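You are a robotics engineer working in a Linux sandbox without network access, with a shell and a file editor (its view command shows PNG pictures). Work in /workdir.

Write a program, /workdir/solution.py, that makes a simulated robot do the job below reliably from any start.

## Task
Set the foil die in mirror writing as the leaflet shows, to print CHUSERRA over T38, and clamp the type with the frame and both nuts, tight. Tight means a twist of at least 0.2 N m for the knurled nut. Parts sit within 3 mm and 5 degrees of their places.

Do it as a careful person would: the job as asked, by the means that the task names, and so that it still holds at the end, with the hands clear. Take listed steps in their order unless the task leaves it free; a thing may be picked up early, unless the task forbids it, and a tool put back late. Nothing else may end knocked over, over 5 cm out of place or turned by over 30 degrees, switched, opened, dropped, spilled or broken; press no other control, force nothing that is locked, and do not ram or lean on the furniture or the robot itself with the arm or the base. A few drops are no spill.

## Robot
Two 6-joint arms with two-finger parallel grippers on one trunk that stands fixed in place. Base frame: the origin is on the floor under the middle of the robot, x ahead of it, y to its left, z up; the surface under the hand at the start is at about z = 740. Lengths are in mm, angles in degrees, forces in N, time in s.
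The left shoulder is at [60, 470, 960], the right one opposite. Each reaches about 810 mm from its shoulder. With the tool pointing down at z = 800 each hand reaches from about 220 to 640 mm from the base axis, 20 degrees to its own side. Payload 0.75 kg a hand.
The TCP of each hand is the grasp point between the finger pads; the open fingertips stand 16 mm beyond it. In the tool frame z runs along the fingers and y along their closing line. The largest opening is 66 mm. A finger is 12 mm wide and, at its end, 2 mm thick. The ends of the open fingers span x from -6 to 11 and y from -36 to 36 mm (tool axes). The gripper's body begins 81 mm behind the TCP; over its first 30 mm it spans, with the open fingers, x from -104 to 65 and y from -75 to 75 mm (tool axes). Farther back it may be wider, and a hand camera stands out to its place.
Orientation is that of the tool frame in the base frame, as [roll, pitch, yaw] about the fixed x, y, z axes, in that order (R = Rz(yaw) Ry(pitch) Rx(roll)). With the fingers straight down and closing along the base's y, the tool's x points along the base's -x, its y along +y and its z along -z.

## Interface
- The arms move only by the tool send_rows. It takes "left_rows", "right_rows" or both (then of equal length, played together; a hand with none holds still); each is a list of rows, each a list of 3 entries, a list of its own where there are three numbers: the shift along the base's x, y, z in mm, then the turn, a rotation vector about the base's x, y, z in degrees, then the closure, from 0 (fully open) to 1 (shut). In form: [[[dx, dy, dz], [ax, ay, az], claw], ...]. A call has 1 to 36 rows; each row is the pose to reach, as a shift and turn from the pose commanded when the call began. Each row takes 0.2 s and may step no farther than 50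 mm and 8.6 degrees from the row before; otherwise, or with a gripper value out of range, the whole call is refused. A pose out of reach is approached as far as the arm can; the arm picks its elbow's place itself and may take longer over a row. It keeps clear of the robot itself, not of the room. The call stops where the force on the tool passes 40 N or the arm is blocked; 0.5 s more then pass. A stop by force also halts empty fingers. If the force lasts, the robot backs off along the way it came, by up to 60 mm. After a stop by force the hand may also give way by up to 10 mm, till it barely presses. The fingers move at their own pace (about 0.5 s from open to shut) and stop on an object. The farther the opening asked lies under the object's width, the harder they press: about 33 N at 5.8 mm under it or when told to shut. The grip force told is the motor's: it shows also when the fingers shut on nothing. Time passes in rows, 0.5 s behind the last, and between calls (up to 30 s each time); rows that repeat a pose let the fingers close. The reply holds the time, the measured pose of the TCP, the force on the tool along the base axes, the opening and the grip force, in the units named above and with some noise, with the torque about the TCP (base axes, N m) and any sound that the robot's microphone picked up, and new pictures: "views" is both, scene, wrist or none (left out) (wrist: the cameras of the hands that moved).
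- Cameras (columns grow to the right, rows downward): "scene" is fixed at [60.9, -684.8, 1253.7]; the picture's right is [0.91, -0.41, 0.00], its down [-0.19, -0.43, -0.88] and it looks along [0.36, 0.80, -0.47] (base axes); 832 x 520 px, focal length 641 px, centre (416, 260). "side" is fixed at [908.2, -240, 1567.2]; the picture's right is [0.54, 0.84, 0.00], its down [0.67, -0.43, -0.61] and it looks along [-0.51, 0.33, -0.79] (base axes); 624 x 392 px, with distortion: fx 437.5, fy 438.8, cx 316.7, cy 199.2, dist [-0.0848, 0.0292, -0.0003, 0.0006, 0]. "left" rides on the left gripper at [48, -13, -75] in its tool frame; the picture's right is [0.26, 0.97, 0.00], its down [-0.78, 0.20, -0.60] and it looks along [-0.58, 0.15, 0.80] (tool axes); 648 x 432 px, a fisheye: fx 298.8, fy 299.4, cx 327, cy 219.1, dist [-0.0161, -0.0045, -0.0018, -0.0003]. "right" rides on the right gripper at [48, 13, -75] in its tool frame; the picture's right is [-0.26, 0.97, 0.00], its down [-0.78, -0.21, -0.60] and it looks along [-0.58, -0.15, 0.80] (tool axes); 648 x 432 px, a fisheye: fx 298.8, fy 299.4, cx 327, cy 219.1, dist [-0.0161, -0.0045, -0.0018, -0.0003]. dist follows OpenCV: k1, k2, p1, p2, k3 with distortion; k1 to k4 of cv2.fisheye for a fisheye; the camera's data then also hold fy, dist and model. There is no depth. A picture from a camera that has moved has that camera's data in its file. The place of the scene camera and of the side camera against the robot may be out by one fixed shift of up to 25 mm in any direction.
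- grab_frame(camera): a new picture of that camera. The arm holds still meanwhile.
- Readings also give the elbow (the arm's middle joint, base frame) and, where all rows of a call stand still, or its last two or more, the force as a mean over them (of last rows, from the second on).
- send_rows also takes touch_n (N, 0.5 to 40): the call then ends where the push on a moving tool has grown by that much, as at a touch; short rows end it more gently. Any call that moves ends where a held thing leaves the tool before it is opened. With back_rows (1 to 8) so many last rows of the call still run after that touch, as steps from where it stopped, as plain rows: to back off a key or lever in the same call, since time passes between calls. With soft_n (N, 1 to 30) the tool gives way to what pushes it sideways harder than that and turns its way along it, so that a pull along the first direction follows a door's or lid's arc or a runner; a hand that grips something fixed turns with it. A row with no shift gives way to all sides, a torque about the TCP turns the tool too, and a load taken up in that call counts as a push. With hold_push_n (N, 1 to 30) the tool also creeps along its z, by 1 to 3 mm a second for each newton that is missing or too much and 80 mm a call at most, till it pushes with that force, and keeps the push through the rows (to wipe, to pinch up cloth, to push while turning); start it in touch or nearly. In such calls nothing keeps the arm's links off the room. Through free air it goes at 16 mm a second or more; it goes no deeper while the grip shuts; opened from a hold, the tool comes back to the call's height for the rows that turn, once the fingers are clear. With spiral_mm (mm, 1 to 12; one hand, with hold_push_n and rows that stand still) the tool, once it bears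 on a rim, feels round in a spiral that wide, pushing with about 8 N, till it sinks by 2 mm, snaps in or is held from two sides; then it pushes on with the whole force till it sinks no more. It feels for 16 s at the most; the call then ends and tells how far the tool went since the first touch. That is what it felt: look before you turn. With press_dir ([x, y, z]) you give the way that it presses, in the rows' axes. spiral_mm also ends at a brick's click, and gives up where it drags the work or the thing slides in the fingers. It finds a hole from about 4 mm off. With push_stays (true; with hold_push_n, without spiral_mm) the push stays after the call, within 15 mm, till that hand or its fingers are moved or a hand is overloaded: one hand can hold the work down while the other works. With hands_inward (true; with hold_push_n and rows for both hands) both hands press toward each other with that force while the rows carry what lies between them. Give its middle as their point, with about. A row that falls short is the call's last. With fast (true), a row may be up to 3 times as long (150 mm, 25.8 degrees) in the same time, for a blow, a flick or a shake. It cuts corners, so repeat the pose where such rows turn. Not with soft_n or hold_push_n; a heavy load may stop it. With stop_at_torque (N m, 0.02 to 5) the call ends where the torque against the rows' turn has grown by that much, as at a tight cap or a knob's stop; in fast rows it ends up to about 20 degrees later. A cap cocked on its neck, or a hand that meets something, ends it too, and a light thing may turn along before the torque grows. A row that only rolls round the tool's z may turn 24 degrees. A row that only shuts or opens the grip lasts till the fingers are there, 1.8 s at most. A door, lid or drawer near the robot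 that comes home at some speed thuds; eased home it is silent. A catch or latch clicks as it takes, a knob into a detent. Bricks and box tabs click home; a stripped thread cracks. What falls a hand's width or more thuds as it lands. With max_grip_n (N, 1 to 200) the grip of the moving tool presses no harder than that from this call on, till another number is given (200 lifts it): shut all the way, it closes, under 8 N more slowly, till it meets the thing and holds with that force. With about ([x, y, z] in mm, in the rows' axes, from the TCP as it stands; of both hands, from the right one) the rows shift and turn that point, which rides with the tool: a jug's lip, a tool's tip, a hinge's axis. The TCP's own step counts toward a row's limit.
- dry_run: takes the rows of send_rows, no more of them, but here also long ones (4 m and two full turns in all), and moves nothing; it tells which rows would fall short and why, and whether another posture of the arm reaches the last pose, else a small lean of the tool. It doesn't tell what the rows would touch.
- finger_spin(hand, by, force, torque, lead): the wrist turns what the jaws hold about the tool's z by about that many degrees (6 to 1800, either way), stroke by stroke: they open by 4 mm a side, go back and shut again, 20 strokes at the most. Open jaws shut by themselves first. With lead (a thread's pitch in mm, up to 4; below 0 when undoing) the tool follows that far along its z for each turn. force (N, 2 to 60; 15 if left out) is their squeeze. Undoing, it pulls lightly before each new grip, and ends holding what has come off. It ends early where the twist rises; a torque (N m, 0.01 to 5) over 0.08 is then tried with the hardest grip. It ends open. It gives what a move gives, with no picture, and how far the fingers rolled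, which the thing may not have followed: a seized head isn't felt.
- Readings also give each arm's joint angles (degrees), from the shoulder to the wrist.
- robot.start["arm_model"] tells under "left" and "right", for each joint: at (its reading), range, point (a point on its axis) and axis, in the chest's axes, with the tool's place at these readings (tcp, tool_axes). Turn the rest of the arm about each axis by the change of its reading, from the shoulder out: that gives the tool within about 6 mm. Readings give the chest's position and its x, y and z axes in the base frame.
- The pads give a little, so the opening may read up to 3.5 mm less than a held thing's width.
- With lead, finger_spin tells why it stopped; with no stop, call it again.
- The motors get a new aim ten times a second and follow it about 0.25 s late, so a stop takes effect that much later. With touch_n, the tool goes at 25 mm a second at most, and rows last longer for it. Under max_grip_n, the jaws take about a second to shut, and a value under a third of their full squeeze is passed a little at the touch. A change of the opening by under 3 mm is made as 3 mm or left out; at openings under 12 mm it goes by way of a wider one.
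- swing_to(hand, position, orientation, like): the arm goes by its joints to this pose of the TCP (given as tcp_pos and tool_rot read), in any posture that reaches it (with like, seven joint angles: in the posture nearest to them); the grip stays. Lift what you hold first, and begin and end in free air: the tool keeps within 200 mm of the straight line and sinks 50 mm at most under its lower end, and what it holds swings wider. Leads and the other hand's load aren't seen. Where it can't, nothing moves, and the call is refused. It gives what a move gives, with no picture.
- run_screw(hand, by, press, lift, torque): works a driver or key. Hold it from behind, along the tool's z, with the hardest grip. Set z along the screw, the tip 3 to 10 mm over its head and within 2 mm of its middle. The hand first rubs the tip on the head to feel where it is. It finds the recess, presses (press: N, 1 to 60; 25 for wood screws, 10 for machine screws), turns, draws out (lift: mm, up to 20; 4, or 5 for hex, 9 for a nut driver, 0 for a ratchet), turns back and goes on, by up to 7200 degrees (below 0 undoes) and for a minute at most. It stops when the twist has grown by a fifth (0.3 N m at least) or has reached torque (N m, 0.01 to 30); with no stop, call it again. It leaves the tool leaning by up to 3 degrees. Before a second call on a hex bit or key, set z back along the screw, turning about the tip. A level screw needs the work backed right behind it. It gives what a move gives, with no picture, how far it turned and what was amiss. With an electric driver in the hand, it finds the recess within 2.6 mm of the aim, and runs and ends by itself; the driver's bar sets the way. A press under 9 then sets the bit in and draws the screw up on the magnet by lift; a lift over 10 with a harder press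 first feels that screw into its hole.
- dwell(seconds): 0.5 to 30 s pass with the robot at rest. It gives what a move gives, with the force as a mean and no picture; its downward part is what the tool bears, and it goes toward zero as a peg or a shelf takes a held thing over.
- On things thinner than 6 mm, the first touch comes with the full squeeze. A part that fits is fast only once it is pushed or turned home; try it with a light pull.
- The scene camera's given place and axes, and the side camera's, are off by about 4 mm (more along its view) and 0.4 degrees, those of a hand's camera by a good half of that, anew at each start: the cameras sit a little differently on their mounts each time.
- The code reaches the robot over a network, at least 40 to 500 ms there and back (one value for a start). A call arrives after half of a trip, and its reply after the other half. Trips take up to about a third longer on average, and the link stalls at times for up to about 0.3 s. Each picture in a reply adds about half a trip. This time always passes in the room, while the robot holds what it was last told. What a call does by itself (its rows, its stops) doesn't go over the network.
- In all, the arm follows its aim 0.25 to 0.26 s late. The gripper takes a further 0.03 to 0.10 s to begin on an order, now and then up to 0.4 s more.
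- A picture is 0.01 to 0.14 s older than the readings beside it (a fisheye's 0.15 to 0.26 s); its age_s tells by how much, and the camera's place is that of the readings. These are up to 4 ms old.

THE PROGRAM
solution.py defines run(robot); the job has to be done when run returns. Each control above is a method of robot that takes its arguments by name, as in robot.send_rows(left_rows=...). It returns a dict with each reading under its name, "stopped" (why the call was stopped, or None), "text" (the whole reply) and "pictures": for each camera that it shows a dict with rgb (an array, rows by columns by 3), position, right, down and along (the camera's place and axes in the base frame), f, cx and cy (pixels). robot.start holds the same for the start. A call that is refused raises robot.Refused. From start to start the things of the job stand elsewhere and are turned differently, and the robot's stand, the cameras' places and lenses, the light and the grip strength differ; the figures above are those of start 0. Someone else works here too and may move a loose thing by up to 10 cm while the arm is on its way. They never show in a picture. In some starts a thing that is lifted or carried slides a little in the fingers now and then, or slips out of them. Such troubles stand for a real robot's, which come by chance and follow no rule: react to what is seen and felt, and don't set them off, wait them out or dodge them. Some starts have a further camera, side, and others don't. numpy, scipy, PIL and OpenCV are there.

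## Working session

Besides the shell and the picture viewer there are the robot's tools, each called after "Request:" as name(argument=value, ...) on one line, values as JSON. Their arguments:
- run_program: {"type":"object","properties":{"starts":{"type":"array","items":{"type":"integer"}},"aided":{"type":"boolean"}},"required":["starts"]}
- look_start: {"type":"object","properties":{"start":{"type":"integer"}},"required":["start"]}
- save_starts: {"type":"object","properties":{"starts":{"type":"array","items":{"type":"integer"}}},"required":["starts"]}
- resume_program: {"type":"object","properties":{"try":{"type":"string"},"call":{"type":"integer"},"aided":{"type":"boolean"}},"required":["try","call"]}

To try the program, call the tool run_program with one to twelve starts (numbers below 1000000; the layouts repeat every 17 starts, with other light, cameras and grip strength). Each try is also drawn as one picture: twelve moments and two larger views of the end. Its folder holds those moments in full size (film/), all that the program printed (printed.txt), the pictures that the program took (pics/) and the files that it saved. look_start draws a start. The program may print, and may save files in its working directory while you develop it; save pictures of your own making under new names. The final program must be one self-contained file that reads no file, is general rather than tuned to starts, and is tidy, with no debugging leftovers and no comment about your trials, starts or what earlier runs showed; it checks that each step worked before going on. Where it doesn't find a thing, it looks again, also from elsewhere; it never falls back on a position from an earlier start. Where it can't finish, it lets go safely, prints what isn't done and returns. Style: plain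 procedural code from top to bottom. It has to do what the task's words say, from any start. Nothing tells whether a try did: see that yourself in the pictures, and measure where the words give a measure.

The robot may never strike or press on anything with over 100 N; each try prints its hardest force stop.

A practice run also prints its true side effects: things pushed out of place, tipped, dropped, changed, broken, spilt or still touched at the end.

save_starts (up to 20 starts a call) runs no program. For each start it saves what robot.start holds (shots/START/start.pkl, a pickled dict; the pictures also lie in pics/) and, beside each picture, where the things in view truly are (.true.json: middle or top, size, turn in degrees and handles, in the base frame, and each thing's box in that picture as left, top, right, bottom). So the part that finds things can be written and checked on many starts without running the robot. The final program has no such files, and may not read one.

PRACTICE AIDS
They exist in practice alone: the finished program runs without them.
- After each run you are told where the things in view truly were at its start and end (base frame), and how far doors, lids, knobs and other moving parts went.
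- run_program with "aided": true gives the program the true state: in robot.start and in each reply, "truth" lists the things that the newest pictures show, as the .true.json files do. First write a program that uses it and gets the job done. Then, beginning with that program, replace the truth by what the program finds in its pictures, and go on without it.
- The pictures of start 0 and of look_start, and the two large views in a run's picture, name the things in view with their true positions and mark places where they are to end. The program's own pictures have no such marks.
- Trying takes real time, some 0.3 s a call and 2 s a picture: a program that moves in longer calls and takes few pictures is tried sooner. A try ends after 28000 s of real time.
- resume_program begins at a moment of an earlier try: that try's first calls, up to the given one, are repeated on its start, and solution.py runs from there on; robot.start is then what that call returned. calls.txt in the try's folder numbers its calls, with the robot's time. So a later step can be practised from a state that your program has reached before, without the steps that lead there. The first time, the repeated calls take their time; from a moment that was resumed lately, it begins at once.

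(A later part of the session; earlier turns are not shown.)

```bash
cd /workdir && cat p/60_calibrate.py p/62_room.py p/65_plan.py
```

```text
# ---------------------------------------------------------------- the mat and the arms' errors

# The ways in which an arm may be off, each at its likely size: six joints, the shoulder's place, two tilts of the camera.
ERROR_MODES = np.diag([0.35, 0.25, 0.3, 2.5, 1.5, 2.5, 2, 1.6, 1.6, 0.15, 0.15])
ERROR_MODES[3, 0], ERROR_MODES[4, 6] = -0.75, 5.5
FINGER_EDGES = np.array([[(6.5, 0.2, 16.4), (-1.9, 0.2, 16.4)], [(8, 3.2, 16.4), (16.3, 19.7, -24)],
                         [(-1.9, 0.2, 16.4), (-20.8, 5.4, -37)]])


def find_mat_roughly(views):
    """The place of the rectangle that covers the most blue and the least else."""
    x, y = np.meshgrid(np.arange(100, 900, 8.0), np.arange(-640, 640, 8.0), indexing="ij")
    votes = np.zeros(x.shape, np.float32)
    for view in views:
        points = np.dstack([x, y, np.full(x.shape, MAT)])
        blue = np.where((view.blue > -0.13) & (view.bright > 30), 1, -0.6).astype(np.float32)
        votes += sample(blue * view.clear, project(view, points)) * unit(view.pose[:3, 3] - points)[..., 2] ** 2
    best = cv2.boxFilter(votes, -1, tuple((MAT_SIZE[::-1] / 8).astype(int)), borderType=cv2.BORDER_CONSTANT).argmax()
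    return shift(x.flat[best], y.flat[best], MAT)


def mat_rim(view):
    """Sight lines, in the camera's axes, to points where the blue mat meets the table."""
    mask = cv2.morphologyEx(((view.blue > -0.16) & (view.bright > 15)).astype(np.uint8), cv2.MORPH_OPEN, np.ones((5, 5)))
    spots, normals = [np.zeros((0, 2))], [np.zeros((0, 2))]
    for contour in cv2.findContours(mask, cv2.RETR_EXTERNAL, cv2.CHAIN_APPROX_NONE)[0]:
        if cv2.contourArea(contour) > 1500:
            path = contour[:, 0].astype(float)
            along = unit(np.roll(path, -4, 0) - np.roll(path, 4, 0))
            spots.append(path[::5])
            normals.append(along[::5, ::-1] * [-1, 1])
    spots, normals = np.concatenate(spots), np.concatenate(normals)
    steps = np.arange(-3, 5.1, 0.5)
    across = spots[:, None] + normals[:, None] * steps[:, None]
    grey = sample(light(view), across) @ [0.3, 0.6, 0.1]
    good = ((sample(view.clear, across).min(1) > 0.99) & (grey[:, -1] > 2.5 * grey[:, 0]) & (sample(view.blue, across[:, 0]) > -0.1)
            & (sample(view.blue, across[:, -1]) < -0.28) & (sample(view.steel, across[:, -1]) < 0))
    share = np.clip((grey - grey[:, :1]) / np.maximum(grey[:, -1:] - grey[:, :1], 0.01), 0, 1)
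    offset = steps[-1] + 0.25 - share.sum(1) * 0.5
    return rays(view, (spots + normals * offset[:, None])[good]) @ view.pose[:3, :3]


def rim_misses(camera, sights, mat):
    """By how many milliradians the sight lines miss the mat's outline."""
    local = inverse(mat) @ camera
    ray = np.einsum("...ij,...j->...i", local[..., :3, :3], sights)
    drop = np.maximum(-ray[:, 2], 0.15)
    misses = []
    for height in (0, TABLE - MAT):
        spot = local[..., :2, 3] + ray[:, :2] * ((local[..., 2, 3] - height) / drop)[:, None]
        misses.append((np.abs(spot) - MAT_SIZE / 2).max(1))
    return np.minimum(*misses) * 1000 * drop**1.5 / local[..., 2, 3]


def set_errors(values):
    for arm, own in zip(S.arms, values.reshape(2, -1) @ ERROR_MODES):
        arm.error = own[:9]
        arm.mount = nudged(shift(0, 0, 16), np.r_[own[9:], 0, 0, 0, 0]) @ shift(0, 0, -16) @ arm.plain_mount


def cameras(views):
    return np.concatenate([true_pose(arm, np.array([view.q for view in views if view.arm is arm])) @ arm.mount for arm in S.arms])


def calibrate_roughly(views):
    """Finds the mat's pose and the arms' errors from the mat's rim. The views come sorted by arm."""
    start, rims = S.mat.pose, [mat_rim(view) for view in views]

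    def misses(values, scale):
        S.mat.pose = start @ shift(values[0], values[1], 0) @ turn(Z, values[2])
        set_errors(values[3:])
        miss = rim_misses(np.repeat(cameras(views), [len(rim) for rim in rims], 0), np.concatenate(rims), S.mat.pose) / scale
        return np.r_[np.sign(miss) * np.sqrt(np.log1p(miss**2)) / 2, values[2] / 3, values[3:]]

    values = np.zeros(3 + 2 * len(ERROR_MODES))
    for scale in (60, 20, 8, 4):
        values = least_squares(misses, values, args=(scale,), x_scale="jac", max_nfev=12).x
    misses(values, 1)
    S.errors = values[3:]


def calibrate(views):
    """Refines the arms' errors together with the places of the mat and the known things. The views come sorted by arm."""
    count, things = len(S.errors), [S.mat] + S.things
    for reach in (4, 3, 2, 2):
        trials = []
        for values in S.errors + np.r_[np.eye(count) / 100, np.zeros((1, count))]:
            set_errors(values)
            trials.append(cameras(views))
        effects = np.array([difference(trial, trials[-1]) * 100 for trial in trials[:-1]])
        normal = np.diag(np.r_[np.ones(count), np.full(3 * len(things), 0.02)])
        pull = np.r_[-S.errors, np.zeros(3 * len(things))]
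        for view, pose, effect in zip(views, trials[-1], effects.swapaxes(0, 1)):
            view.pose, rows = pose, []
            for index, thing in enumerate(things):
                points, misses, slopes, weights = edge_misses(view, thing, S.things, reach)
                row = np.zeros((len(points), len(pull) + 2))
                row[:, :count] = -np.c_[np.radians(np.cross(points - pose[:3, 3], slopes)), slopes] @ effect.T
                row[:, count + 3 * index:][:, :3] = np.c_[np.radians(np.cross(points - thing.pose[:3, 3], slopes))[:, 2], slopes[:, :2]]
                row[:, -2:] = np.c_[misses, weights / (1 + (misses * 3 / reach) ** 2) / reach**2]
                rows.append(row)
            slopes, misses, trust = np.split(np.concatenate(rows), [-2, -1], 1)
            normal += slopes.T @ (slopes * trust)
            pull += (slopes * trust * misses).sum(0)
        step = np.linalg.solve(normal, pull)
        S.errors = S.errors + step[:count]
        for thing, (spin, x, y) in zip(things, step[count:].reshape(-1, 3)):
            thing.pose = nudged(thing.pose, np.array([0, 0, spin, x, y, 0]))
    set_errors(S.errors)
    for view, pose in zip(views, cameras(views)):
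        view.pose = pose


def fit_mount(arm, views):
    """Finds how the camera sits on the hand, from the open fingers' outline in the mean of many pictures."""
    view = Record(**vars(views[0]))
    view.pose, view.clear = arm.mount, np.ones_like(view.clear)
    view.rgb = np.uint8(np.rint(np.mean([one.rgb for one in views], 0, np.float32)))
    shape = new_shape(on_both_fingers(FINGER_EDGES, WIDEST), [], 1.5)
    spots = project(view, shape.points)
    normals = unit(project(view, shape.points + shape.along) - spots)[:, ::-1] * [-2, 2]
    shifts = np.stack(grid(*[np.arange(-9, 9.1)] * 3), 1)
    spots, shade = project(view, shape.points + shifts[:, None]), np.sqrt(light(view).mean(-1))
    best = np.abs(sample(shade, spots + normals) - sample(shade, spots - normals)).sum(1).argmax()
    fingers = Record(shape=shape, pose=shift(*shifts[best]))
    motion, _ = fit([view], [fingers], [0.1, 0.1, 0.1, 2, 2, 2], (4, 2, 2), pivot=arm.mount[:3, 3])
    arm.mount = arm.plain_mount = inverse(motion @ fingers.pose) @ arm.mount


# ---------------------------------------------------------------- keeping clear of things

CELL = 1.5
# Room left for the brush, the sandals and the leaflet behind the mat: middle, yaw, half length and width, height.
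BEHIND_MAT = [(179, -48, -82, 75, 24, 42), (189, -308, -87, 128, 45, 78), (330, -330, 0, 90, 170, 80), (400, 30, 0, 142, 200, 250)]
ROBOT_MOUNT = [(190, -700, 700, 852), (175, 350, 590, 1000), (175, -590, -350, 1000)]  # front edge, sides, top
FINGER_POINTS = np.array([(x, y, z) for z in (16.4, 13, 9, 4, -2, -10) for y in (1.8 - 0.1 * z, 9.7 - 0.41 * z)
                          for x in np.linspace(0.355 * z - 7.7, 9.8 - 0.2 * z, 3 if z > 5 else 4)])
KNUCKLE_POINTS = np.array([(x, 9.7 - 0.41 * z, z) for z in (-20, -34, -50) for x in (0.355 * z - 7.7, 0, 9.8 - 0.3 * z)])
BODY_POINTS = np.array([(x, y, z) for x, across, z in ((65, 22, -78), (45, 30, -72), (22, 75, -81), (-22, 75, -81), (-50, 22, -81),
                                                       (-75, 22, -83), (-104, 22, -90), (-90, 22, -125), (50, 30, -130),
                                                       (-30, 30, -165), (30, 30, -165), (-30, 30, -215), (30, 30, -215))
                        for y in np.linspace(-across, across, across // 9 + 1)])


def corners(thing):
    """The eight corners of each box of a thing."""
    return apply(thing.pose, thing.shape.boxes[:, np.stack(grid([0, 1], [0, 1], [0, 1]), 1), [0, 1, 2]])


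def cells(points):
    return (points[..., :2] + [0, 750]) / CELL


def mapped(chart, points):
    column, row = np.moveaxis(np.rint(cells(points)).astype(int), -1, 0)
    return chart[np.clip(row, 0, len(chart) - 1), np.clip(column, 0, chart.shape[1] - 1)]


def chart_heights(solids):
    heights = np.full((1000, 660), TABLE, np.float32)
    for solid in sorted(solids, key=lambda solid: solid[:, 2].max()):
        cv2.fillConvexPoly(heights, cv2.convexHull(np.int32(cells(solid) * 8)), solid[:, 2].max(), shift=3)
    return heights


def fixed_solids():
    """The tops of the robot's mount and of the things behind the mat."""
    return [rectangle(*size)[:, 0] for size in ROBOT_MOUNT] + [
        apply(S.mat.pose @ shift(x, y, TABLE - MAT) @ turn(Z, yaw), rectangle(length, -width, width, height)[:, 0])
        for x, y, yaw, length, width, height in BEHIND_MAT]


def solids_without(*things):
    return [solid for thing in [S.mat] + S.things if thing not in things for solid in corners(thing)] + fixed_solids()


def room_without(*things):
    """Charts of the heights of all other things, widened by three margins, and of the distance from them on the mat."""
    heights = chart_heights(solids_without(*things))
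    tight, roomy, wide = (cv2.dilate(heights, cv2.getStructuringElement(cv2.MORPH_ELLIPSE, (size, size))) for size in (3, 7, 15))
    free = (np.abs(heights - MAT) < 1) & (chart_heights(S.reserved) == TABLE)
    return Record(tight=tight, roomy=roomy, wide=wide, gap=cv2.distanceTransform(np.uint8(free), cv2.DIST_L2, 5) * CELL)


def brink(points):
    """How far some points lie out from the safe middle of the table, towards its edges."""
    x, y, _ = apply(inverse(S.mat.pose), points).T
    return np.hypot(np.maximum(-55 - x, 0), np.maximum(np.abs(y) - 290, 0))


def headroom(chart, tools, points):
    """How far the lowest of some points of the hand stays above what is under it."""
    points = apply(tools, points)
    return (points[..., 2] - mapped(chart, points)).min(-1)


def spread(points, widths):
    """Points of a finger on both fingers, for jaws of any array of openings."""
    both = np.concatenate([points, points * [1, -1, 1]])
    return both + np.sign(both * [0, 1, 0]) * np.asarray(widths)[..., None, None] / 2


def effort(arm, tools, widths, room):
    """How awkward tool poses are for an arm; infinite where it cannot get there or the hand would hit something."""
    tilt, span = 180 - lean(tools), norm(wrist(arm, tools) - arm.error[6:])
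    cost = np.where((tilt < 56) & (span < REACH), (tilt / 30) ** 2 + (np.maximum(span - 550, 0) / 30) ** 2, np.inf)
    which = np.isfinite(cost)
    _, shoulder, elbow, roll, pitch, spin = np.abs(joints_for(arm, tools[which]).T)
    usable = (shoulder < 66) & (elbow < 160) & (roll < 100) & (pitch > 20) & (pitch < 116) & (spin < 163)
    cost[which] += np.where(usable, (spin / 170) ** 4 + np.maximum(35 - pitch, 0) / 15, np.inf)
    which = np.isfinite(cost)
    tools, widths = tools[which], np.broadcast_to(widths, cost.shape)[which]
    fingers, knuckles = spread(FINGER_POINTS, widths), spread(KNUCKLE_POINTS, widths)
    tight, roomy, wide = np.inf, headroom(room.roomy, tools, fingers), np.inf
    for way_in in (tools, tools @ shift(0, 0, -18)):
        tight = np.minimum(tight, headroom(room.tight, way_in, fingers))
        wide = np.min(np.broadcast_arrays(wide, headroom(room.wide, way_in, BODY_POINTS), headroom(room.roomy, way_in, knuckles)), 0)
    closeness = np.clip(2.5 - tight, 0, 2) / 2 + (roomy < 0.7) + np.maximum(15 - wide, 0) / 10
    cost[which] += np.where((tight > 0.7) & (wide > 5), closeness, np.inf)
    return cost


def clearance(arm, tools, chart):
    """How far the hand and its load stay above everything."""
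    points = [spread(FINGER_POINTS, opening(arm)), spread(KNUCKLE_POINTS, opening(arm)), BODY_POINTS]
    if arm.load:
        points.append(apply(arm.hold, arm.load.shape.points[::5]))
    return headroom(chart, tools, np.concatenate(points))


def raised(arm, pose, height):
    return within_reach(arm, shift(0, 0, max(height - pose[2, 3], 0)) @ pose, REACH + 8)


def travel(arm, pose, **options):
    """Goes up, across at the lowest height that is clear, and down to a tool pose. The other arm first makes way."""
    for other in S.arms:
        if other is not arm:
            park(other)
    if arm.astray:
        anchor(arm, arm.goal)
    chart = room_without(arm.load).wide
    for height in MAT + np.array([85, 96, 110, 140, 180]):
        start, end = raised(arm, arm.goal, height), raised(arm, pose, height)
        across = sweep(arm, start, end)
        if clearance(arm, true_pose(arm, across), chart).min() > 14:
            break
    up = [line(arm, arm.goal, start, 12)] if arm.goal[2, 3] < height - 1 else []
    down = [line(arm, end, pose, 12)] if pose[2, 3] < height - 1 else []
    arm.parked = False
    follow(arm, np.concatenate(up + [across] + down), **options)


def parking_pose(arm):
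    return shift(330, 450 * arm.side, 950) @ DOWN


def park(arm):
    if not arm.parked:
        travel(arm, parking_pose(arm))
        arm.parked = True


# ---------------------------------------------------------------- choosing grips and places

PAD = np.array([2.3, 0, 14])  # where the finger pads touch, in the tool frame
PLAY = 10.0  # how much wider than a thing the jaws open
REGRIP = 3.0  # the cost of setting a thing down on its way
# Ways to come at a grip when room or reach is short: spun or canted against the faces, or with less play; and their costs.
MAKESHIFTS = ([(0, 0, PLAY, 0), (0, 0, 6, 1.5)] + [(spin, 0, PLAY + 2, abs(spin) / 8) for spin in (-22, -11, 11, 22)]
              + [(0, cant, PLAY + 2, 2.5) for cant in (-15, 15)])
UPRIGHT = np.eye(4)[None]
# Postures from which a thing comes upright when it is let go, and others in which it may be set down on its way.
ROCKING = dict.fromkeys(("type", "nut"), np.r_[UPRIGHT, turn(X, np.array([-22, -11, 11, 22])), turn(Y, np.array([-7, 7]))])
ROCKING["frame"] = turn(X, np.array([0, -44, 44, -60, 60]))
LYING = {"type": np.r_[turn(Y, np.array([-90, 90])), turn(X, np.array([-102.5, 102.5]))], "nut": turn(Y, np.array([90, 180])),
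         "frame": turn(X, np.array([-75, 75]))}


def grips_on(thing):
    """All ways to hold a thing: the tool's poses in the thing's frame, the widths gripped and the costs.

    An upright type is held off its middle, so that the fingers keep clear of its neighbour in the row.
    A frame that leans on something can also be held by its faces, at the raised edge.
    """
    if thing.kind == "type":
        ways = [(shift(0, 0, 19) if lying(thing) else shift(-2, 0, 20.5), 16, 0, 100),
                (shift(0, 0, 15) @ turn(Z, 90), WIDTHS.get(thing.glyph, 14), 0, 140)]
        ways += [] if standing(thing) else [(shift(0, 0, 4.5), 24, 100, 150)]
    elif thing.kind == "nut":
        ways = [(shift(0, 0, 5) @ turn(Z, yaw), NUT_WIDTH, 0, 180 if lying(thing) else 50) for yaw in range(0, 180, 30)]
    else:
        ways = [(shift(0, 0, 4.2), width, 0, 40) for width in (60, 18.4)]
        edge = shift(0, 0, 4) @ turn(X, -90 * np.sign(thing.pose[2, 1])) @ shift(0, 0, 25.5)
        ways += [(edge, 8, 0, 40)] if lying(thing) else []
    grips = [(pads @ turn(Z, end) @ DOWN @ turn(Y, tilt) @ shift(*-PAD - [0, 0, back]), width, back / 4)
             for pads, width, least, most in ways for end in (0, 180)
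             for tilt in range(-most, most + 1, 10) if abs(tilt) >= least for back in (0, 2)]
    return [np.array(column) for column in zip(*grips)]


def askew(tools, spin, cant):
    """Tool poses turned about the pads: spun about the upright, then canted about the tool's x."""
    pads = tools @ shift(*PAD)
    return placed(turn(Z, spin) @ pads, pads[..., :3, 3]) @ turn(X, cant) @ shift(*-PAD)


def efforts(tools, widths, room):
    """The effort of tool poses for the left arm and, behind those along the last axis, for the right arm."""
    return np.concatenate([effort(arm, tools, np.minimum(widths, WIDEST), room) for arm in S.arms], -1)


def place_efforts(places, grips, widths, room):
    """The effort of setting a thing down at each of some places, with each arm and grip."""
    return np.concatenate([efforts(some[:, None] @ grips, widths + PLAY, room) for some in np.array_split(places, len(places) // 50 + 1)])


def easiest(costs, choices):
    """The arm and the choice with the lowest of some efforts."""
    arm, index = divmod(costs.argmin(), len(choices))
    return S.arms[arm], choices[index]


def free_places(thing, postures, step, room):
    """Poses of a thing on free parts of the mat, and their costs."""
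    x, y, yaw = grid(np.arange(-96, 97, step), np.arange(-288, 289, step), np.arange(0, 360, 30))
    postures = shift(0, 0, -apply(postures, thing.shape.points)[..., 2].min(1)) @ postures
    poses = ((S.mat.pose @ shift(x, y, 0) @ turn(Z, yaw))[:, None] @ postures).reshape(-1, 4, 4)
    gap = mapped(room.gap, apply(poses, thing.shape.points[::7])).min(1)
    cost = np.maximum(25 - gap, 0) / 12 + norm(poses[:, :3, 3] - place(thing)) / 500 + lean(poses) % 90 / 12 + brink(poses[:, :3, 3]) / 20
    return poses[gap > 9], cost[gap > 9]


def standing(thing):
    return lean(thing.pose) < 8


def lying(thing):
    return lean(thing.pose) > (20 if thing.kind == "frame" else 45)


def seat_efforts(seat, grips, widths, room):
    """The effort of putting a part into its seat with each arm and grip. The hand had better not lean over a neighbour."""
    cost = efforts(S.holder.pose @ seat.ways[:, :, None] @ grips, widths + PLAY, room).mean(1).min(0)
    leaning = seat.shyness * np.maximum(-grips[:, 0, 2] - 0.1, 0)
    return cost + np.tile(np.where((widths == seat.width) & (lean(grips) > 179 - seat.tilt), leaning, np.inf), 2)


def weariness(tools):
    """The cost of coming at a thing once more in a way that has been tried in vain more than once."""
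    tries = sum((norm(difference(tools, tool)) < 25 for tool in S.vain), np.zeros(len(tools)))
    return 2 * np.maximum(tries - 1, 0)


def plan_move(thing, seat, without=()):
    """The next move on the easiest way of a thing into its seat or, with no seat, to a free place, upright; or None."""
    room, seat = room_without(thing, *without), None if lying(thing) else seat
    grips, widths, extra = grips_on(thing)
    picks = np.array([efforts(askew(thing.pose @ grips, spin, cant), widths + play, room) + np.tile(extra + cost * (widths / 16) ** 2, 2)
                      for spin, cant, play, cost in MAKESHIFTS])
    pick, extra = picks.min(0) + np.tile(weariness(thing.pose @ grips), 2), np.tile(extra, 2)
    if np.isinf(pick.min()):
        return None
    if seat:
        places, left = np.zeros((0, 4, 4)), np.zeros(0)
        finish = seat_efforts(seat, grips, widths, room)
    else:
        places, left = free_places(thing, ROCKING[thing.kind], 48, room) if lying(thing) else free_places(thing, UPRIGHT, 24, room)
        finish = np.min(place_efforts(places, grips, widths, room) + left[:, None], 0, initial=np.inf)
    to_go = finish
    if (pick + finish).min() > REGRIP + 2:
        stops, costs = free_places(thing, LYING[thing.kind], 48, room) if lying(thing) else free_places(thing, UPRIGHT, 24, room)
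        holding = place_efforts(stops, grips, widths, room)
        for _ in range(2):
            onward = costs + REGRIP + (holding + extra + to_go).min(1)
            to_go = np.minimum(finish, np.min(holding + onward[:, None], 0, initial=np.inf))
        places, left = np.r_[places, stops], np.r_[left, onward]
    best = (pick + to_go).argmin()
    if np.isinf(pick + to_go)[best]:
        return None
    spin, cant, play, _ = MAKESHIFTS[picks[:, best].argmin()]
    arm, index = easiest(pick + to_go, range(len(grips)))
    twist = inverse(thing.pose @ grips[index]) @ askew(thing.pose @ grips[index], spin, cant)
    return Record(arm=arm, grip=grips[index], twist=twist, width=widths[index], jaws=min(widths[index] + play, WIDEST),
                  seat=seat if finish[best] <= to_go[best] else None, places=places, left=left)


def best_place(arm, plan):
    """Of the planned places, the one that suits the way in which the thing now lies in the fingers."""
    room = room_without(arm.load)
    crowded = mapped(room.gap, apply(plan.places, arm.load.shape.points[::7])).min(1) < 9
    for grip in (inverse(arm.hold), plan.grip):
        cost = effort(arm, plan.places @ grip, min(plan.width + PLAY, WIDEST), room) + plan.left + np.where(crowded, np.inf, 0)
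        if np.isfinite(cost).any():
            return plan.places[cost.argmin()]
    return None
```

```bash
cd /workdir && cat p/70_look.py p/75_handle.py p/80_holder.py
```

```text
# ---------------------------------------------------------------- looking around

# Tool poses for the survey, in the mat's frame and for the left arm: place, yaw, tilt.
SURVEY = [(-70, 270, 200, 0, 0), (-30, 260, 130, 0, 30), (-20, 130, 135, -20, -25), (30, 200, 130, 45, 30), (30, 260, 130, 45, 30),
          (-30, 200, 130, 90, 30), (-30, 80, 130, 90, 30), (30, 20, 130, 90, 30), (30, 140, 130, -135, 30),
          (-30, 260, 130, -135, 30), (30, 260, 130, -90, 30), (0, 290, 135, -90, 10)]


def look(arm, pose, margin=3):
    travel(arm, pose, views="wrist")
    return new_view(arm, margin)


def survey(margin=3):
    """Views of the whole mat and the table round it, first with the left arm, then with the right."""
    views = []
    for arm in S.arms:
        set_jaws(arm, WIDEST)
        for x, y, z, yaw, tilt in SURVEY:
            pose = within_reach(arm, S.mat.pose @ shift(x, y * arm.side, z) @ turn(Z, yaw * arm.side) @ DOWN @ turn(Y, tilt), 565)
            if np.isfinite(effort(arm, pose[None], WIDEST, room_without())[0]):
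                with suppress(Mishap):
                    views.append(look(arm, pose, margin))
    return views


def get_bearings():
    """Finds the mat, and from it the errors of the arms and cameras. Gives the views of the survey."""
    views = []
    for arm in S.arms:
        arm.mount = inverse(tool_pose(arm)) @ given_pose(S.reply["pictures"][arm.name])
        views.append(new_view(arm, 10))
    for arm in S.arms:
        anchor(arm, parking_pose(arm))
    for arm in S.arms:
        follow(arm, sweep(arm, arm.goal, shift(380, 200 * arm.side, 1000) @ DOWN @ turn(Y, 10)), views="wrist")
        views.append(new_view(arm, 10))
        follow(arm, sweep(arm, arm.goal, parking_pose(arm)))
    S.mat = Record(kind="mat", shape=MAT_SHAPE, pose=find_mat_roughly(views))
    views = sorted(views + survey(10), key=lambda view: -view.arm.side)
    for arm in S.arms:
        park(arm)
        fit_mount(arm, [view for view in views if view.arm is arm])
    for view, pose in zip(views, cameras(views)):
        view.pose = pose
        view.clear = clear_of_fingers(view, 4)
    calibrate_roughly(views)
    calibrate(views)
    for arm in S.arms:
        arm.goal = tool_pose(arm)
    return views


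def close_views(spot, count):
    """Takes views of a spot one by one, from near by and from different sides, by the arm that gets there best."""
    yaw, tilt, back = grid(np.arange(0, 360, 20), [-35, -20, 0, 15, 30], [75, 115])
    poses = shift(*spot) @ turn(Z, yaw) @ DOWN @ turn(Y, tilt) @ shift(-12, 0, -back)
    costs = efforts(poses, WIDEST, room_without()).reshape(2, -1) + ((tilt - 20) / 25) ** 2 + (back - 75) / 15
    arm, cost = S.arms[costs.min(1).argmin()], costs[costs.min(1).argmin()]
    eyes = (poses @ arm.mount)[:, :3, 3]
    for _ in range(count if np.isfinite(cost).any() else 0):
        best = cost.argmin()
        yield look(arm, poses[best])
        cost = cost + 12 * np.exp(-(norm(eyes - eyes[best]) / 60) ** 2)


def forget(*things):
    S.things = [thing for thing in S.things if thing not in things]


def around(spot, distance):
    return lambda other: norm((other - spot)[:2]) < distance


def locate(plate, views):
    """Finds the holder or the frame in some views or, failing that, in a new survey."""
    forget(plate)
    for _ in range(3):
        if views and find_plate(views, plate):
            S.things.append(plate)
            return
        views = survey()
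    raise Unfinished("the " + plate.kind + " was not found")


def examine(spot):
    """Finds out anew, from close views, which types and nuts there are at a spot. Tells whether there are any."""
    views = list(close_views(spot, 3))
    forget(*[body for body in loose("type", "nut") if around(spot, 20)(place(body))])
    found = find_bodies(views, around(spot, 35))
    for body in found:
        body.examined = True
    return bool(found)


def clear_up(views, wanted=lambda spot: True):
    """Finds the types and nuts in some views, then takes a close look at all that stays doubtful. Tells if there were any."""
    count = len(S.things)
    doubtful = [place(body) for body in find_bodies(views, wanted) if not standing(body) or body.kind == "type" and not body.glyph]
    for spot in filter(wanted, brass_spots(views)):
        if not explained(spot, views_of(views, spot, 4)) and not any(map(around(spot, 30), doubtful)):
            doubtful.append(spot)
    for spot in sorted(doubtful, key=lambda spot: spot[1])[:10]:
        examine(spot)
    return len(S.things) > count


def search(spot):
    """Looks over the table from near by, beginning round a spot, until a type or nut turns up that was not known."""
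    x, y = grid([-120, 0, 120], np.arange(-360, 361, 120))
    places = apply(S.mat.pose, np.c_[x, y, np.full(len(x), 10)])
    for centre in [spot, *sorted(places, key=lambda other: norm(other - spot))]:
        if clear_up(list(close_views(centre + 40 * UP, 2)), around(centre, 130)):
            return True
    return False


# ---------------------------------------------------------------- taking things up and setting them down

def overlook(arm, tool):
    """A pose back from a tool pose, from which the camera sees its place and in which the hand is clear."""
    pose = tool @ shift(-8, 0, -45)
    return raised(arm, pose, pose[2, 3] + max(8 - clearance(arm, pose, room_without(arm.load).wide), 0))


def still_there(thing, view):
    """Brings a thing's pose up to date from a close view. Tells whether the view shows it, and not clearly another type."""
    if thing.kind == "frame":
        spread = LEVEL if lean(thing.pose) < 3 else FREE
        return refit(thing, [view], spread, (9, 6, 4, 3, 2, 2)) > 0.5
    if thing.glyph and not lying(thing):
        score, _, glyph, pose = match_face(thing.pose, view, WIDTHS)
        if score < 0.86:
            score, _, glyph, pose = match_face(thing.pose, view, [thing.glyph])
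        if score < 0.7 or glyph != thing.glyph:
            return False
        thing.pose = pose
        settle(thing, [view])
        return True
    if thing.kind == "nut":
        refit(thing, [view], FREE if thing.tipped else LEVEL, (10, 7, 5))
    mark_solids(view)
    return settle(thing, [view]) > 0.75 or covered([view], thing.kind, thing.pose[None])[1][0] > 0.4


def find_again(thing):
    """Looks for a thing that is not where it was thought to be."""
    spot = place(thing)
    if thing.kind in ("holder", "frame"):
        locate(thing, list(close_views(spot + 70 * UP, 3)))
    else:
        forget(thing)
        if not examine(spot):
            search(np.r_[spot[:2], MAT + 10])


def close_on(arm, tool, width, force=FIRM):
    """Comes in along the fingers to a tool pose and shuts them. Tells whether they meet something of about that width."""
    land(arm, tool @ shift(0, 0, -20), 0.9, tool[:3, 2])
    move(arm, tool, pace=3)
    return abs(set_jaws(arm, 0, force) + 0.8 - width) < 2.8


def pull(arm, step, tolerance):
    """Slides what the fingers hold by a level step, making up for the give of the joints. Tells how far it went."""
    start = tool_pose(arm)
    end = shift(*step) @ start
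    for _ in range(3):
        if norm((end - tool_pose(arm))[:2, 3]) > tolerance:
            move(arm, true_pose(arm, joints_for(arm, arm.goal) + joints_for(arm, end) - read_joints(arm)))
    relax(arm)
    return (tool_pose(arm) - start)[:3, 3] * [1, 1, 0]


def lift(arm):
    """Takes the load up. From near the table's edge it is first carried inwards, low over the mat, as far as there is room."""
    room, bottom = room_without(arm.load), apply(arm.load.pose, arm.load.shape.points)[:, 2].min()
    low = shift(0, 0, 12 + max(MAT - bottom, 0)) @ arm.goal
    steps = np.stack(grid(np.arange(0, 71, 10), np.arange(-60, 61, 10), 0), 1) @ S.mat.pose[:3, :3].T
    ways = np.array([shift(*(steps * share).T) @ low for share in np.linspace(0.1, 1, 10)])
    free = (clearance(arm, ways, room.roomy).min(0) > 4) & np.isfinite(effort(arm, ways[-1], opening(arm), room))
    gain = np.where(free, brink(place(arm.load)[None]) - brink(place(arm.load) + steps) - norm(steps) / 5, 0)
    inward = [low, ways[-1, gain.argmax()]] if gain.max() > 5 else []
    move(arm, *inward, shift(0, 0, 30) @ (inward[-1] if inward else arm.goal))


def pick(thing, plan):
    """Takes a thing up as planned. Tells whether it did; if not, it has learnt something that calls for a new plan."""
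    arm, expected = plan.arm, thing.pose
    set_jaws(arm, plan.jaws)
    view = look(arm, overlook(arm, thing.pose @ plan.grip @ plan.twist))
    if not still_there(thing, view):
        find_again(thing)
        return False
    change = difference(thing.pose, expected)
    if norm(change[:3]) > 10 or norm(change[3:]) > 5 or clear_up([view], around(place(thing), 45)) or thing not in S.things:
        return False
    tool = thing.pose @ plan.grip @ plan.twist
    if not close_on(arm, tool, plan.width, FIRM if thing is S.frame else GENTLE):
        let_go(arm, plan.jaws)
        find_again(thing)
        return False
    x, _, z = (inverse(tool_pose(arm)) @ tool)[:3, 3]
    arm.load, arm.hold, arm.width = thing, shift(x, 0, z) @ inverse(plan.grip), opening(arm)
    lift(arm)
    return True


def holding(arm):
    return arm.load is not None and abs(opening(arm) - arm.width) < 3


def see_load(arm, view):
    """Finds how the load lies in the fingers, where it may have slid or swung."""
    thing, tool = arm.load, tool_pose(arm)
    if not holding(arm):
        raise Mishap("the load is lost")
    slips = [shift(x, 0, z) for x, z in ((0, 0), (3, 0), (-3, 0), (0, -3), (0, 3), (0, 6))]
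    slips += [turn(Y, swing * side) for swing in ((12, 25, 40) if thing.kind == "nut" else (12,)) for side in (1, -1)]
    poses = tool @ shift(*PAD) @ slips @ shift(*-PAD) @ arm.hold
    refit_from(poses, thing, [view], [1, 5, 1, 2, 0.4, 2], (7, 5, 3, 2, 2), 0.06, axes=tool, pivot=apply(tool, PAD[None])[0])
    arm.hold = inverse(tool) @ thing.pose


def let_go(arm, jaws):
    """Opens the fingers and draws them back. Gives a view of what they have left."""
    if not arm.astray:
        relax(arm)
    set_jaws(arm, jaws)
    arm.load, tool = None, tool_pose(arm)
    move(arm, tool @ shift(0, 0, -22), overlook(arm, tool), pace=5, views="wrist")
    return new_view(arm)


def put_down(arm, plan):
    """Sets the load down on a free place of the mat."""
    thing = arm.load
    for _ in range(4):
        target = best_place(arm, plan)
        if target is None:
            raise Unfinished("no free place to set a part down")
        view = look(arm, overlook(arm, target @ inverse(arm.hold)))
        see_load(arm, view)
        view.clear &= ~painted(view, corners(thing), 8)
        if not find_bodies([view], around(target[:3, 3], 110 if thing.kind == "frame" else 35)):
            break
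    tool = target @ inverse(arm.hold)
    move(arm, shift(0, 0, 10) @ tool, pace=5)
    move(arm, shift(0, 0, -3) @ tool, pace=2)
    thing.pose, thing.tipped = placed(target, (tool_pose(arm) @ arm.hold)[:3, 3]), False
    thing.pose = levelled(thing.pose, MAT) if lean(target) < 45 else rested(thing.pose[None], thing.shape.points)[0]
    view = let_go(arm, min(arm.width + PLAY + 2, WIDEST))
    if thing.kind == "type" and standing(thing):
        read_face(thing, [view])
    if not still_there(thing, view) or thing.kind == "type" and standing(thing) and not thing.glyph:
        find_again(thing)


def set_aside(arm):
    """Sets down whatever the hand holds, upright if it can."""
    if holding(arm):
        postures = np.r_[ROCKING[arm.load.kind][:5], LYING[arm.load.kind]]
        places, left = free_places(arm.load, postures, 24, room_without(arm.load))
        put_down(arm, Record(places=places, left=left + lean(places) / 10, grip=inverse(arm.hold) @ shift(0, 0, -4), width=arm.width))


def lower_load(arm):
    """Lowers whatever the hand holds onto what lies under it, and lets go."""
    if holding(arm):
        gap = headroom(room_without(arm.load).tight, tool_pose(arm) @ arm.hold, arm.load.shape.points)
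        move(arm, shift(0, 0, -gap) @ tool_pose(arm))
        let_go(arm, min(arm.width + PLAY, WIDEST))


def recover():
    """After a mishap: lifts the hands clear, sets down what they still hold, and looks for what they have lost and for the holder."""
    S.lined_up = False
    for arm in S.arms:
        thing = arm.load
        if thing and not holding(arm):
            thing.pose, arm.load = tool_pose(arm) @ arm.hold, None
        if arm.astray or thing:
            if not arm.load:
                set_jaws(arm, min(opening(arm) + PLAY, WIDEST))
            move(arm, raised(arm, arm.goal, max(MAT + 85, arm.goal[2, 3] + 10)))
            anchor(arm, arm.goal)
        if arm.load:
            set_aside(arm)
        elif thing:
            thing.pose[2, 3] = MAT
            find_again(thing)
    find_again(S.holder)


# ---------------------------------------------------------------- the holder

STUDS = np.array([(STUD_X, 0, 31), (-STUD_X, 0, 31)])
SPARES = ("6", "B", "O")


def movable():
    return [thing for thing in loose("type", "nut", "frame") if thing.glyph not in SPARES]


def see_holder(view, spot, twist=4):
    """Finds the holder's pose as this arm has to reckon with it near a spot, about which it may have turned."""
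    set_pose(S.holder, levelled(S.holder.pose, MAT))
    known = S.holder.pose
    poses = [known, slid(S.holder, view, spot, twist)]
    if refit_from(poses, S.holder, [view], [0.2, 0.2, 2, 3, 3, 1.5], (9, 6, 4, 2.5, 2, 2), 0.08, pivot=spot) < 0.5:
        set_pose(S.holder, known)
        raise Mishap("the holder is not where it was")


def stud_reach(poses):
    """How far the nearer arm has to reach to stand upright over the worse of the two studs."""
    wrists = apply(poses, STUDS) + (HAND - PAD[2]) * UP
    return np.min([norm(wrists - arm.shoulder - arm.error[6:]) for arm in S.arms], 0).max(-1)


def way_of_holder(targets):
    """Poses that the holder passes on its way to some targets."""
    step = difference(targets, S.holder.pose)
    return np.stack([shift(*(step[:, 3:] * share).T) @ S.holder.pose @ turn(Z, step[:, 2] * share) for share in (0.25, 0.5, 0.75, 1)], 1)


def gap_to_plate(thing, ways):
    """How near the holder, or the somewhat smaller frame, comes to a thing on each of some ways."""
    points = apply(inverse(ways), apply(thing.pose, thing.shape.points[::9]))
    return norm(np.maximum(np.abs(points[..., :2]) - HOLDER_SHAPE.points.max(0)[:2], 0)).min((1, 2))


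def holder_target():
    """The nearest place on the mat where the arms reach both studs, with the least in the way. It slides hardest lengthwise."""
    x, y, yaw = grid(np.arange(-200, 61, 10), np.arange(-200, 201, 10), np.arange(-30, 31, 10))
    poses = shift(x, y, 0) @ levelled(S.holder.pose, MAT) @ turn(Z, yaw)
    overhang = lambda points: (np.abs(apply(inverse(S.mat.pose) @ poses, points)[..., :2]) - MAT_SIZE / 2).max((1, 2))
    poses = poses[(overhang(STUDS) < -12) & (overhang(np.zeros((1, 3))) < -20) & (stud_reach(poses) < REACH - 16)]
    if not len(poses):
        raise Unfinished("no place where the holder is in reach")
    cost = norm(apply(poses, STUDS) - apply(S.holder.pose, STUDS)).mean(1)
    cost += 2 * np.maximum(overhang(HOLDER_SHAPE.boxes.reshape(-1, 3)) + 8, 0)
    cost += 2 * np.abs((inverse(S.holder.pose) @ poses)[:, 0, 3])
    for thing in loose("type", "nut", "frame"):
        gap = gap_to_plate(thing, way_of_holder(poses))
        cost += np.maximum(30 - gap, 0) * 20 if thing.glyph in SPARES else 25 * (gap < 16)
    return poses[cost.argmin()]


def drag(end, step):
    """Slides one end of the holder over the mat by its stud, with the fingers closing along the way if they can."""
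    stud = apply(S.holder.pose, STUDS)[end]
    yaw, tilt = grid(np.arange(0, 360, 15), np.arange(-45, 46, 5))
    grips = turn(Z, yaw) @ DOWN @ turn(Y, tilt) @ shift(*-PAD)
    cost = (efforts(shift(*stud) @ grips, 22, room_without()) + efforts(shift(*stud + 1.4 * step) @ grips, 22, room_without(S.holder))
            - np.tile(np.abs(grips[:, :3, 1] @ unit(step)), 2))
    if np.isinf(cost.min()):
        raise Unfinished("the holder's studs are out of reach")
    arm, grip = easiest(cost, grips)
    set_jaws(arm, 22)
    view = look(arm, overlook(arm, shift(*stud) @ grip))
    see_holder(view, stud)
    if not clear_up([view], around(stud + step, 110)):
        if close_on(arm, shift(*apply(S.holder.pose, STUDS)[end]) @ grip, 8.4):
            set_pose(S.holder, shift(*pull(arm, step, 4)) @ S.holder.pose)
        see_holder(let_go(arm, 22), apply(S.holder.pose, STUDS)[end], 20)


def way_is_clear(plate, way):
    """Tells whether a plate can slide through some poses. If not, it moves one thing out of their way."""
    S.reserved = list(apply(way, rectangle(102, -52, 52, HOLDER_TOP)[:, 0]))
    in_the_way = [thing for thing in movable() if thing is not plate and gap_to_plate(thing, way[None])[0] < 16]
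    if in_the_way:
        advance(in_the_way[0], None)
    return not in_the_way


def on_holder(thing):
    return gap_to_plate(thing, S.holder.pose[None, None])[0] == 0


def hook_spot():
    """Where the fingertips go to draw the frame: into its higher window or, if it leans on the holder, deep into the lower one."""
    lower, higher = sorted(apply(S.frame.pose, np.array([(0, ROW_Y, 4), (0, -ROW_Y, 4)])), key=lambda spot: spot[2])
    if not on_holder(S.frame):
        return higher - 3 * UP
    return np.r_[lower[:2], max(lower[2] - 9, mapped(room_without(S.frame).roomy, lower) + 1.5)]


def rake_frame():
    """Draws the frame off the holder, or else towards an arm, with the shut fingers in one of its windows."""
    yaw, tilt = grid(np.arange(0, 360, 15), np.arange(-40, 41, 5))
    hooks = turn(Z, yaw) @ DOWN @ turn(Y, tilt) @ shift(0, 0, -FINGER_POINTS[:, 2].max())
    cost = efforts(shift(*hook_spot() + 3 * UP) @ hooks, 0, room_without(S.frame))
    if np.isinf(cost.min()):
        raise Unfinished("the frame is out of reach")
    arm, hook = easiest(cost, hooks)
    step = 35 * unit((place(S.frame) - place(S.holder) if on_holder(S.frame) else arm.shoulder - hook_spot()) * [1, 1, 0])
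    if way_is_clear(S.frame, shift(*step)[None] @ S.frame.pose):
        set_jaws(arm, WIDEST)
        if still_there(S.frame, look(arm, overlook(arm, shift(*hook_spot()) @ hook))):
            set_jaws(arm, 0)
            land(arm, shift(*hook_spot() + 22 * UP) @ hook, 1.2)
            move(arm, shift(*hook_spot()) @ hook, pace=3)
            set_pose(S.frame, shift(*pull(arm, step, 6)) @ S.frame.pose)
            move(arm, shift(0, 0, 40) @ arm.goal)
            set_jaws(arm, WIDEST)
        find_again(S.frame)


def holder_in_reach():
    """One step of walking the holder, stud by stud, to where the arms reach it; its way is cleared first. Tells if it is there."""
    if stud_reach(S.holder.pose) < REACH - (10 if S.holder.target is not None else 4):
        S.holder.target, S.reserved = None, []
        return True
    if S.holder.target is None:
        S.holder.target = holder_target()
    if way_is_clear(S.holder, way_of_holder(S.holder.target[None])[0]):
        steps = (apply(S.holder.target, STUDS) - apply(S.holder.pose, STUDS)) * [1, 1, 0]
        end = norm(steps).argmax()
        drag(end, unit(steps[end]) * np.clip(norm(steps[end]), 10, 30))
    return False
```

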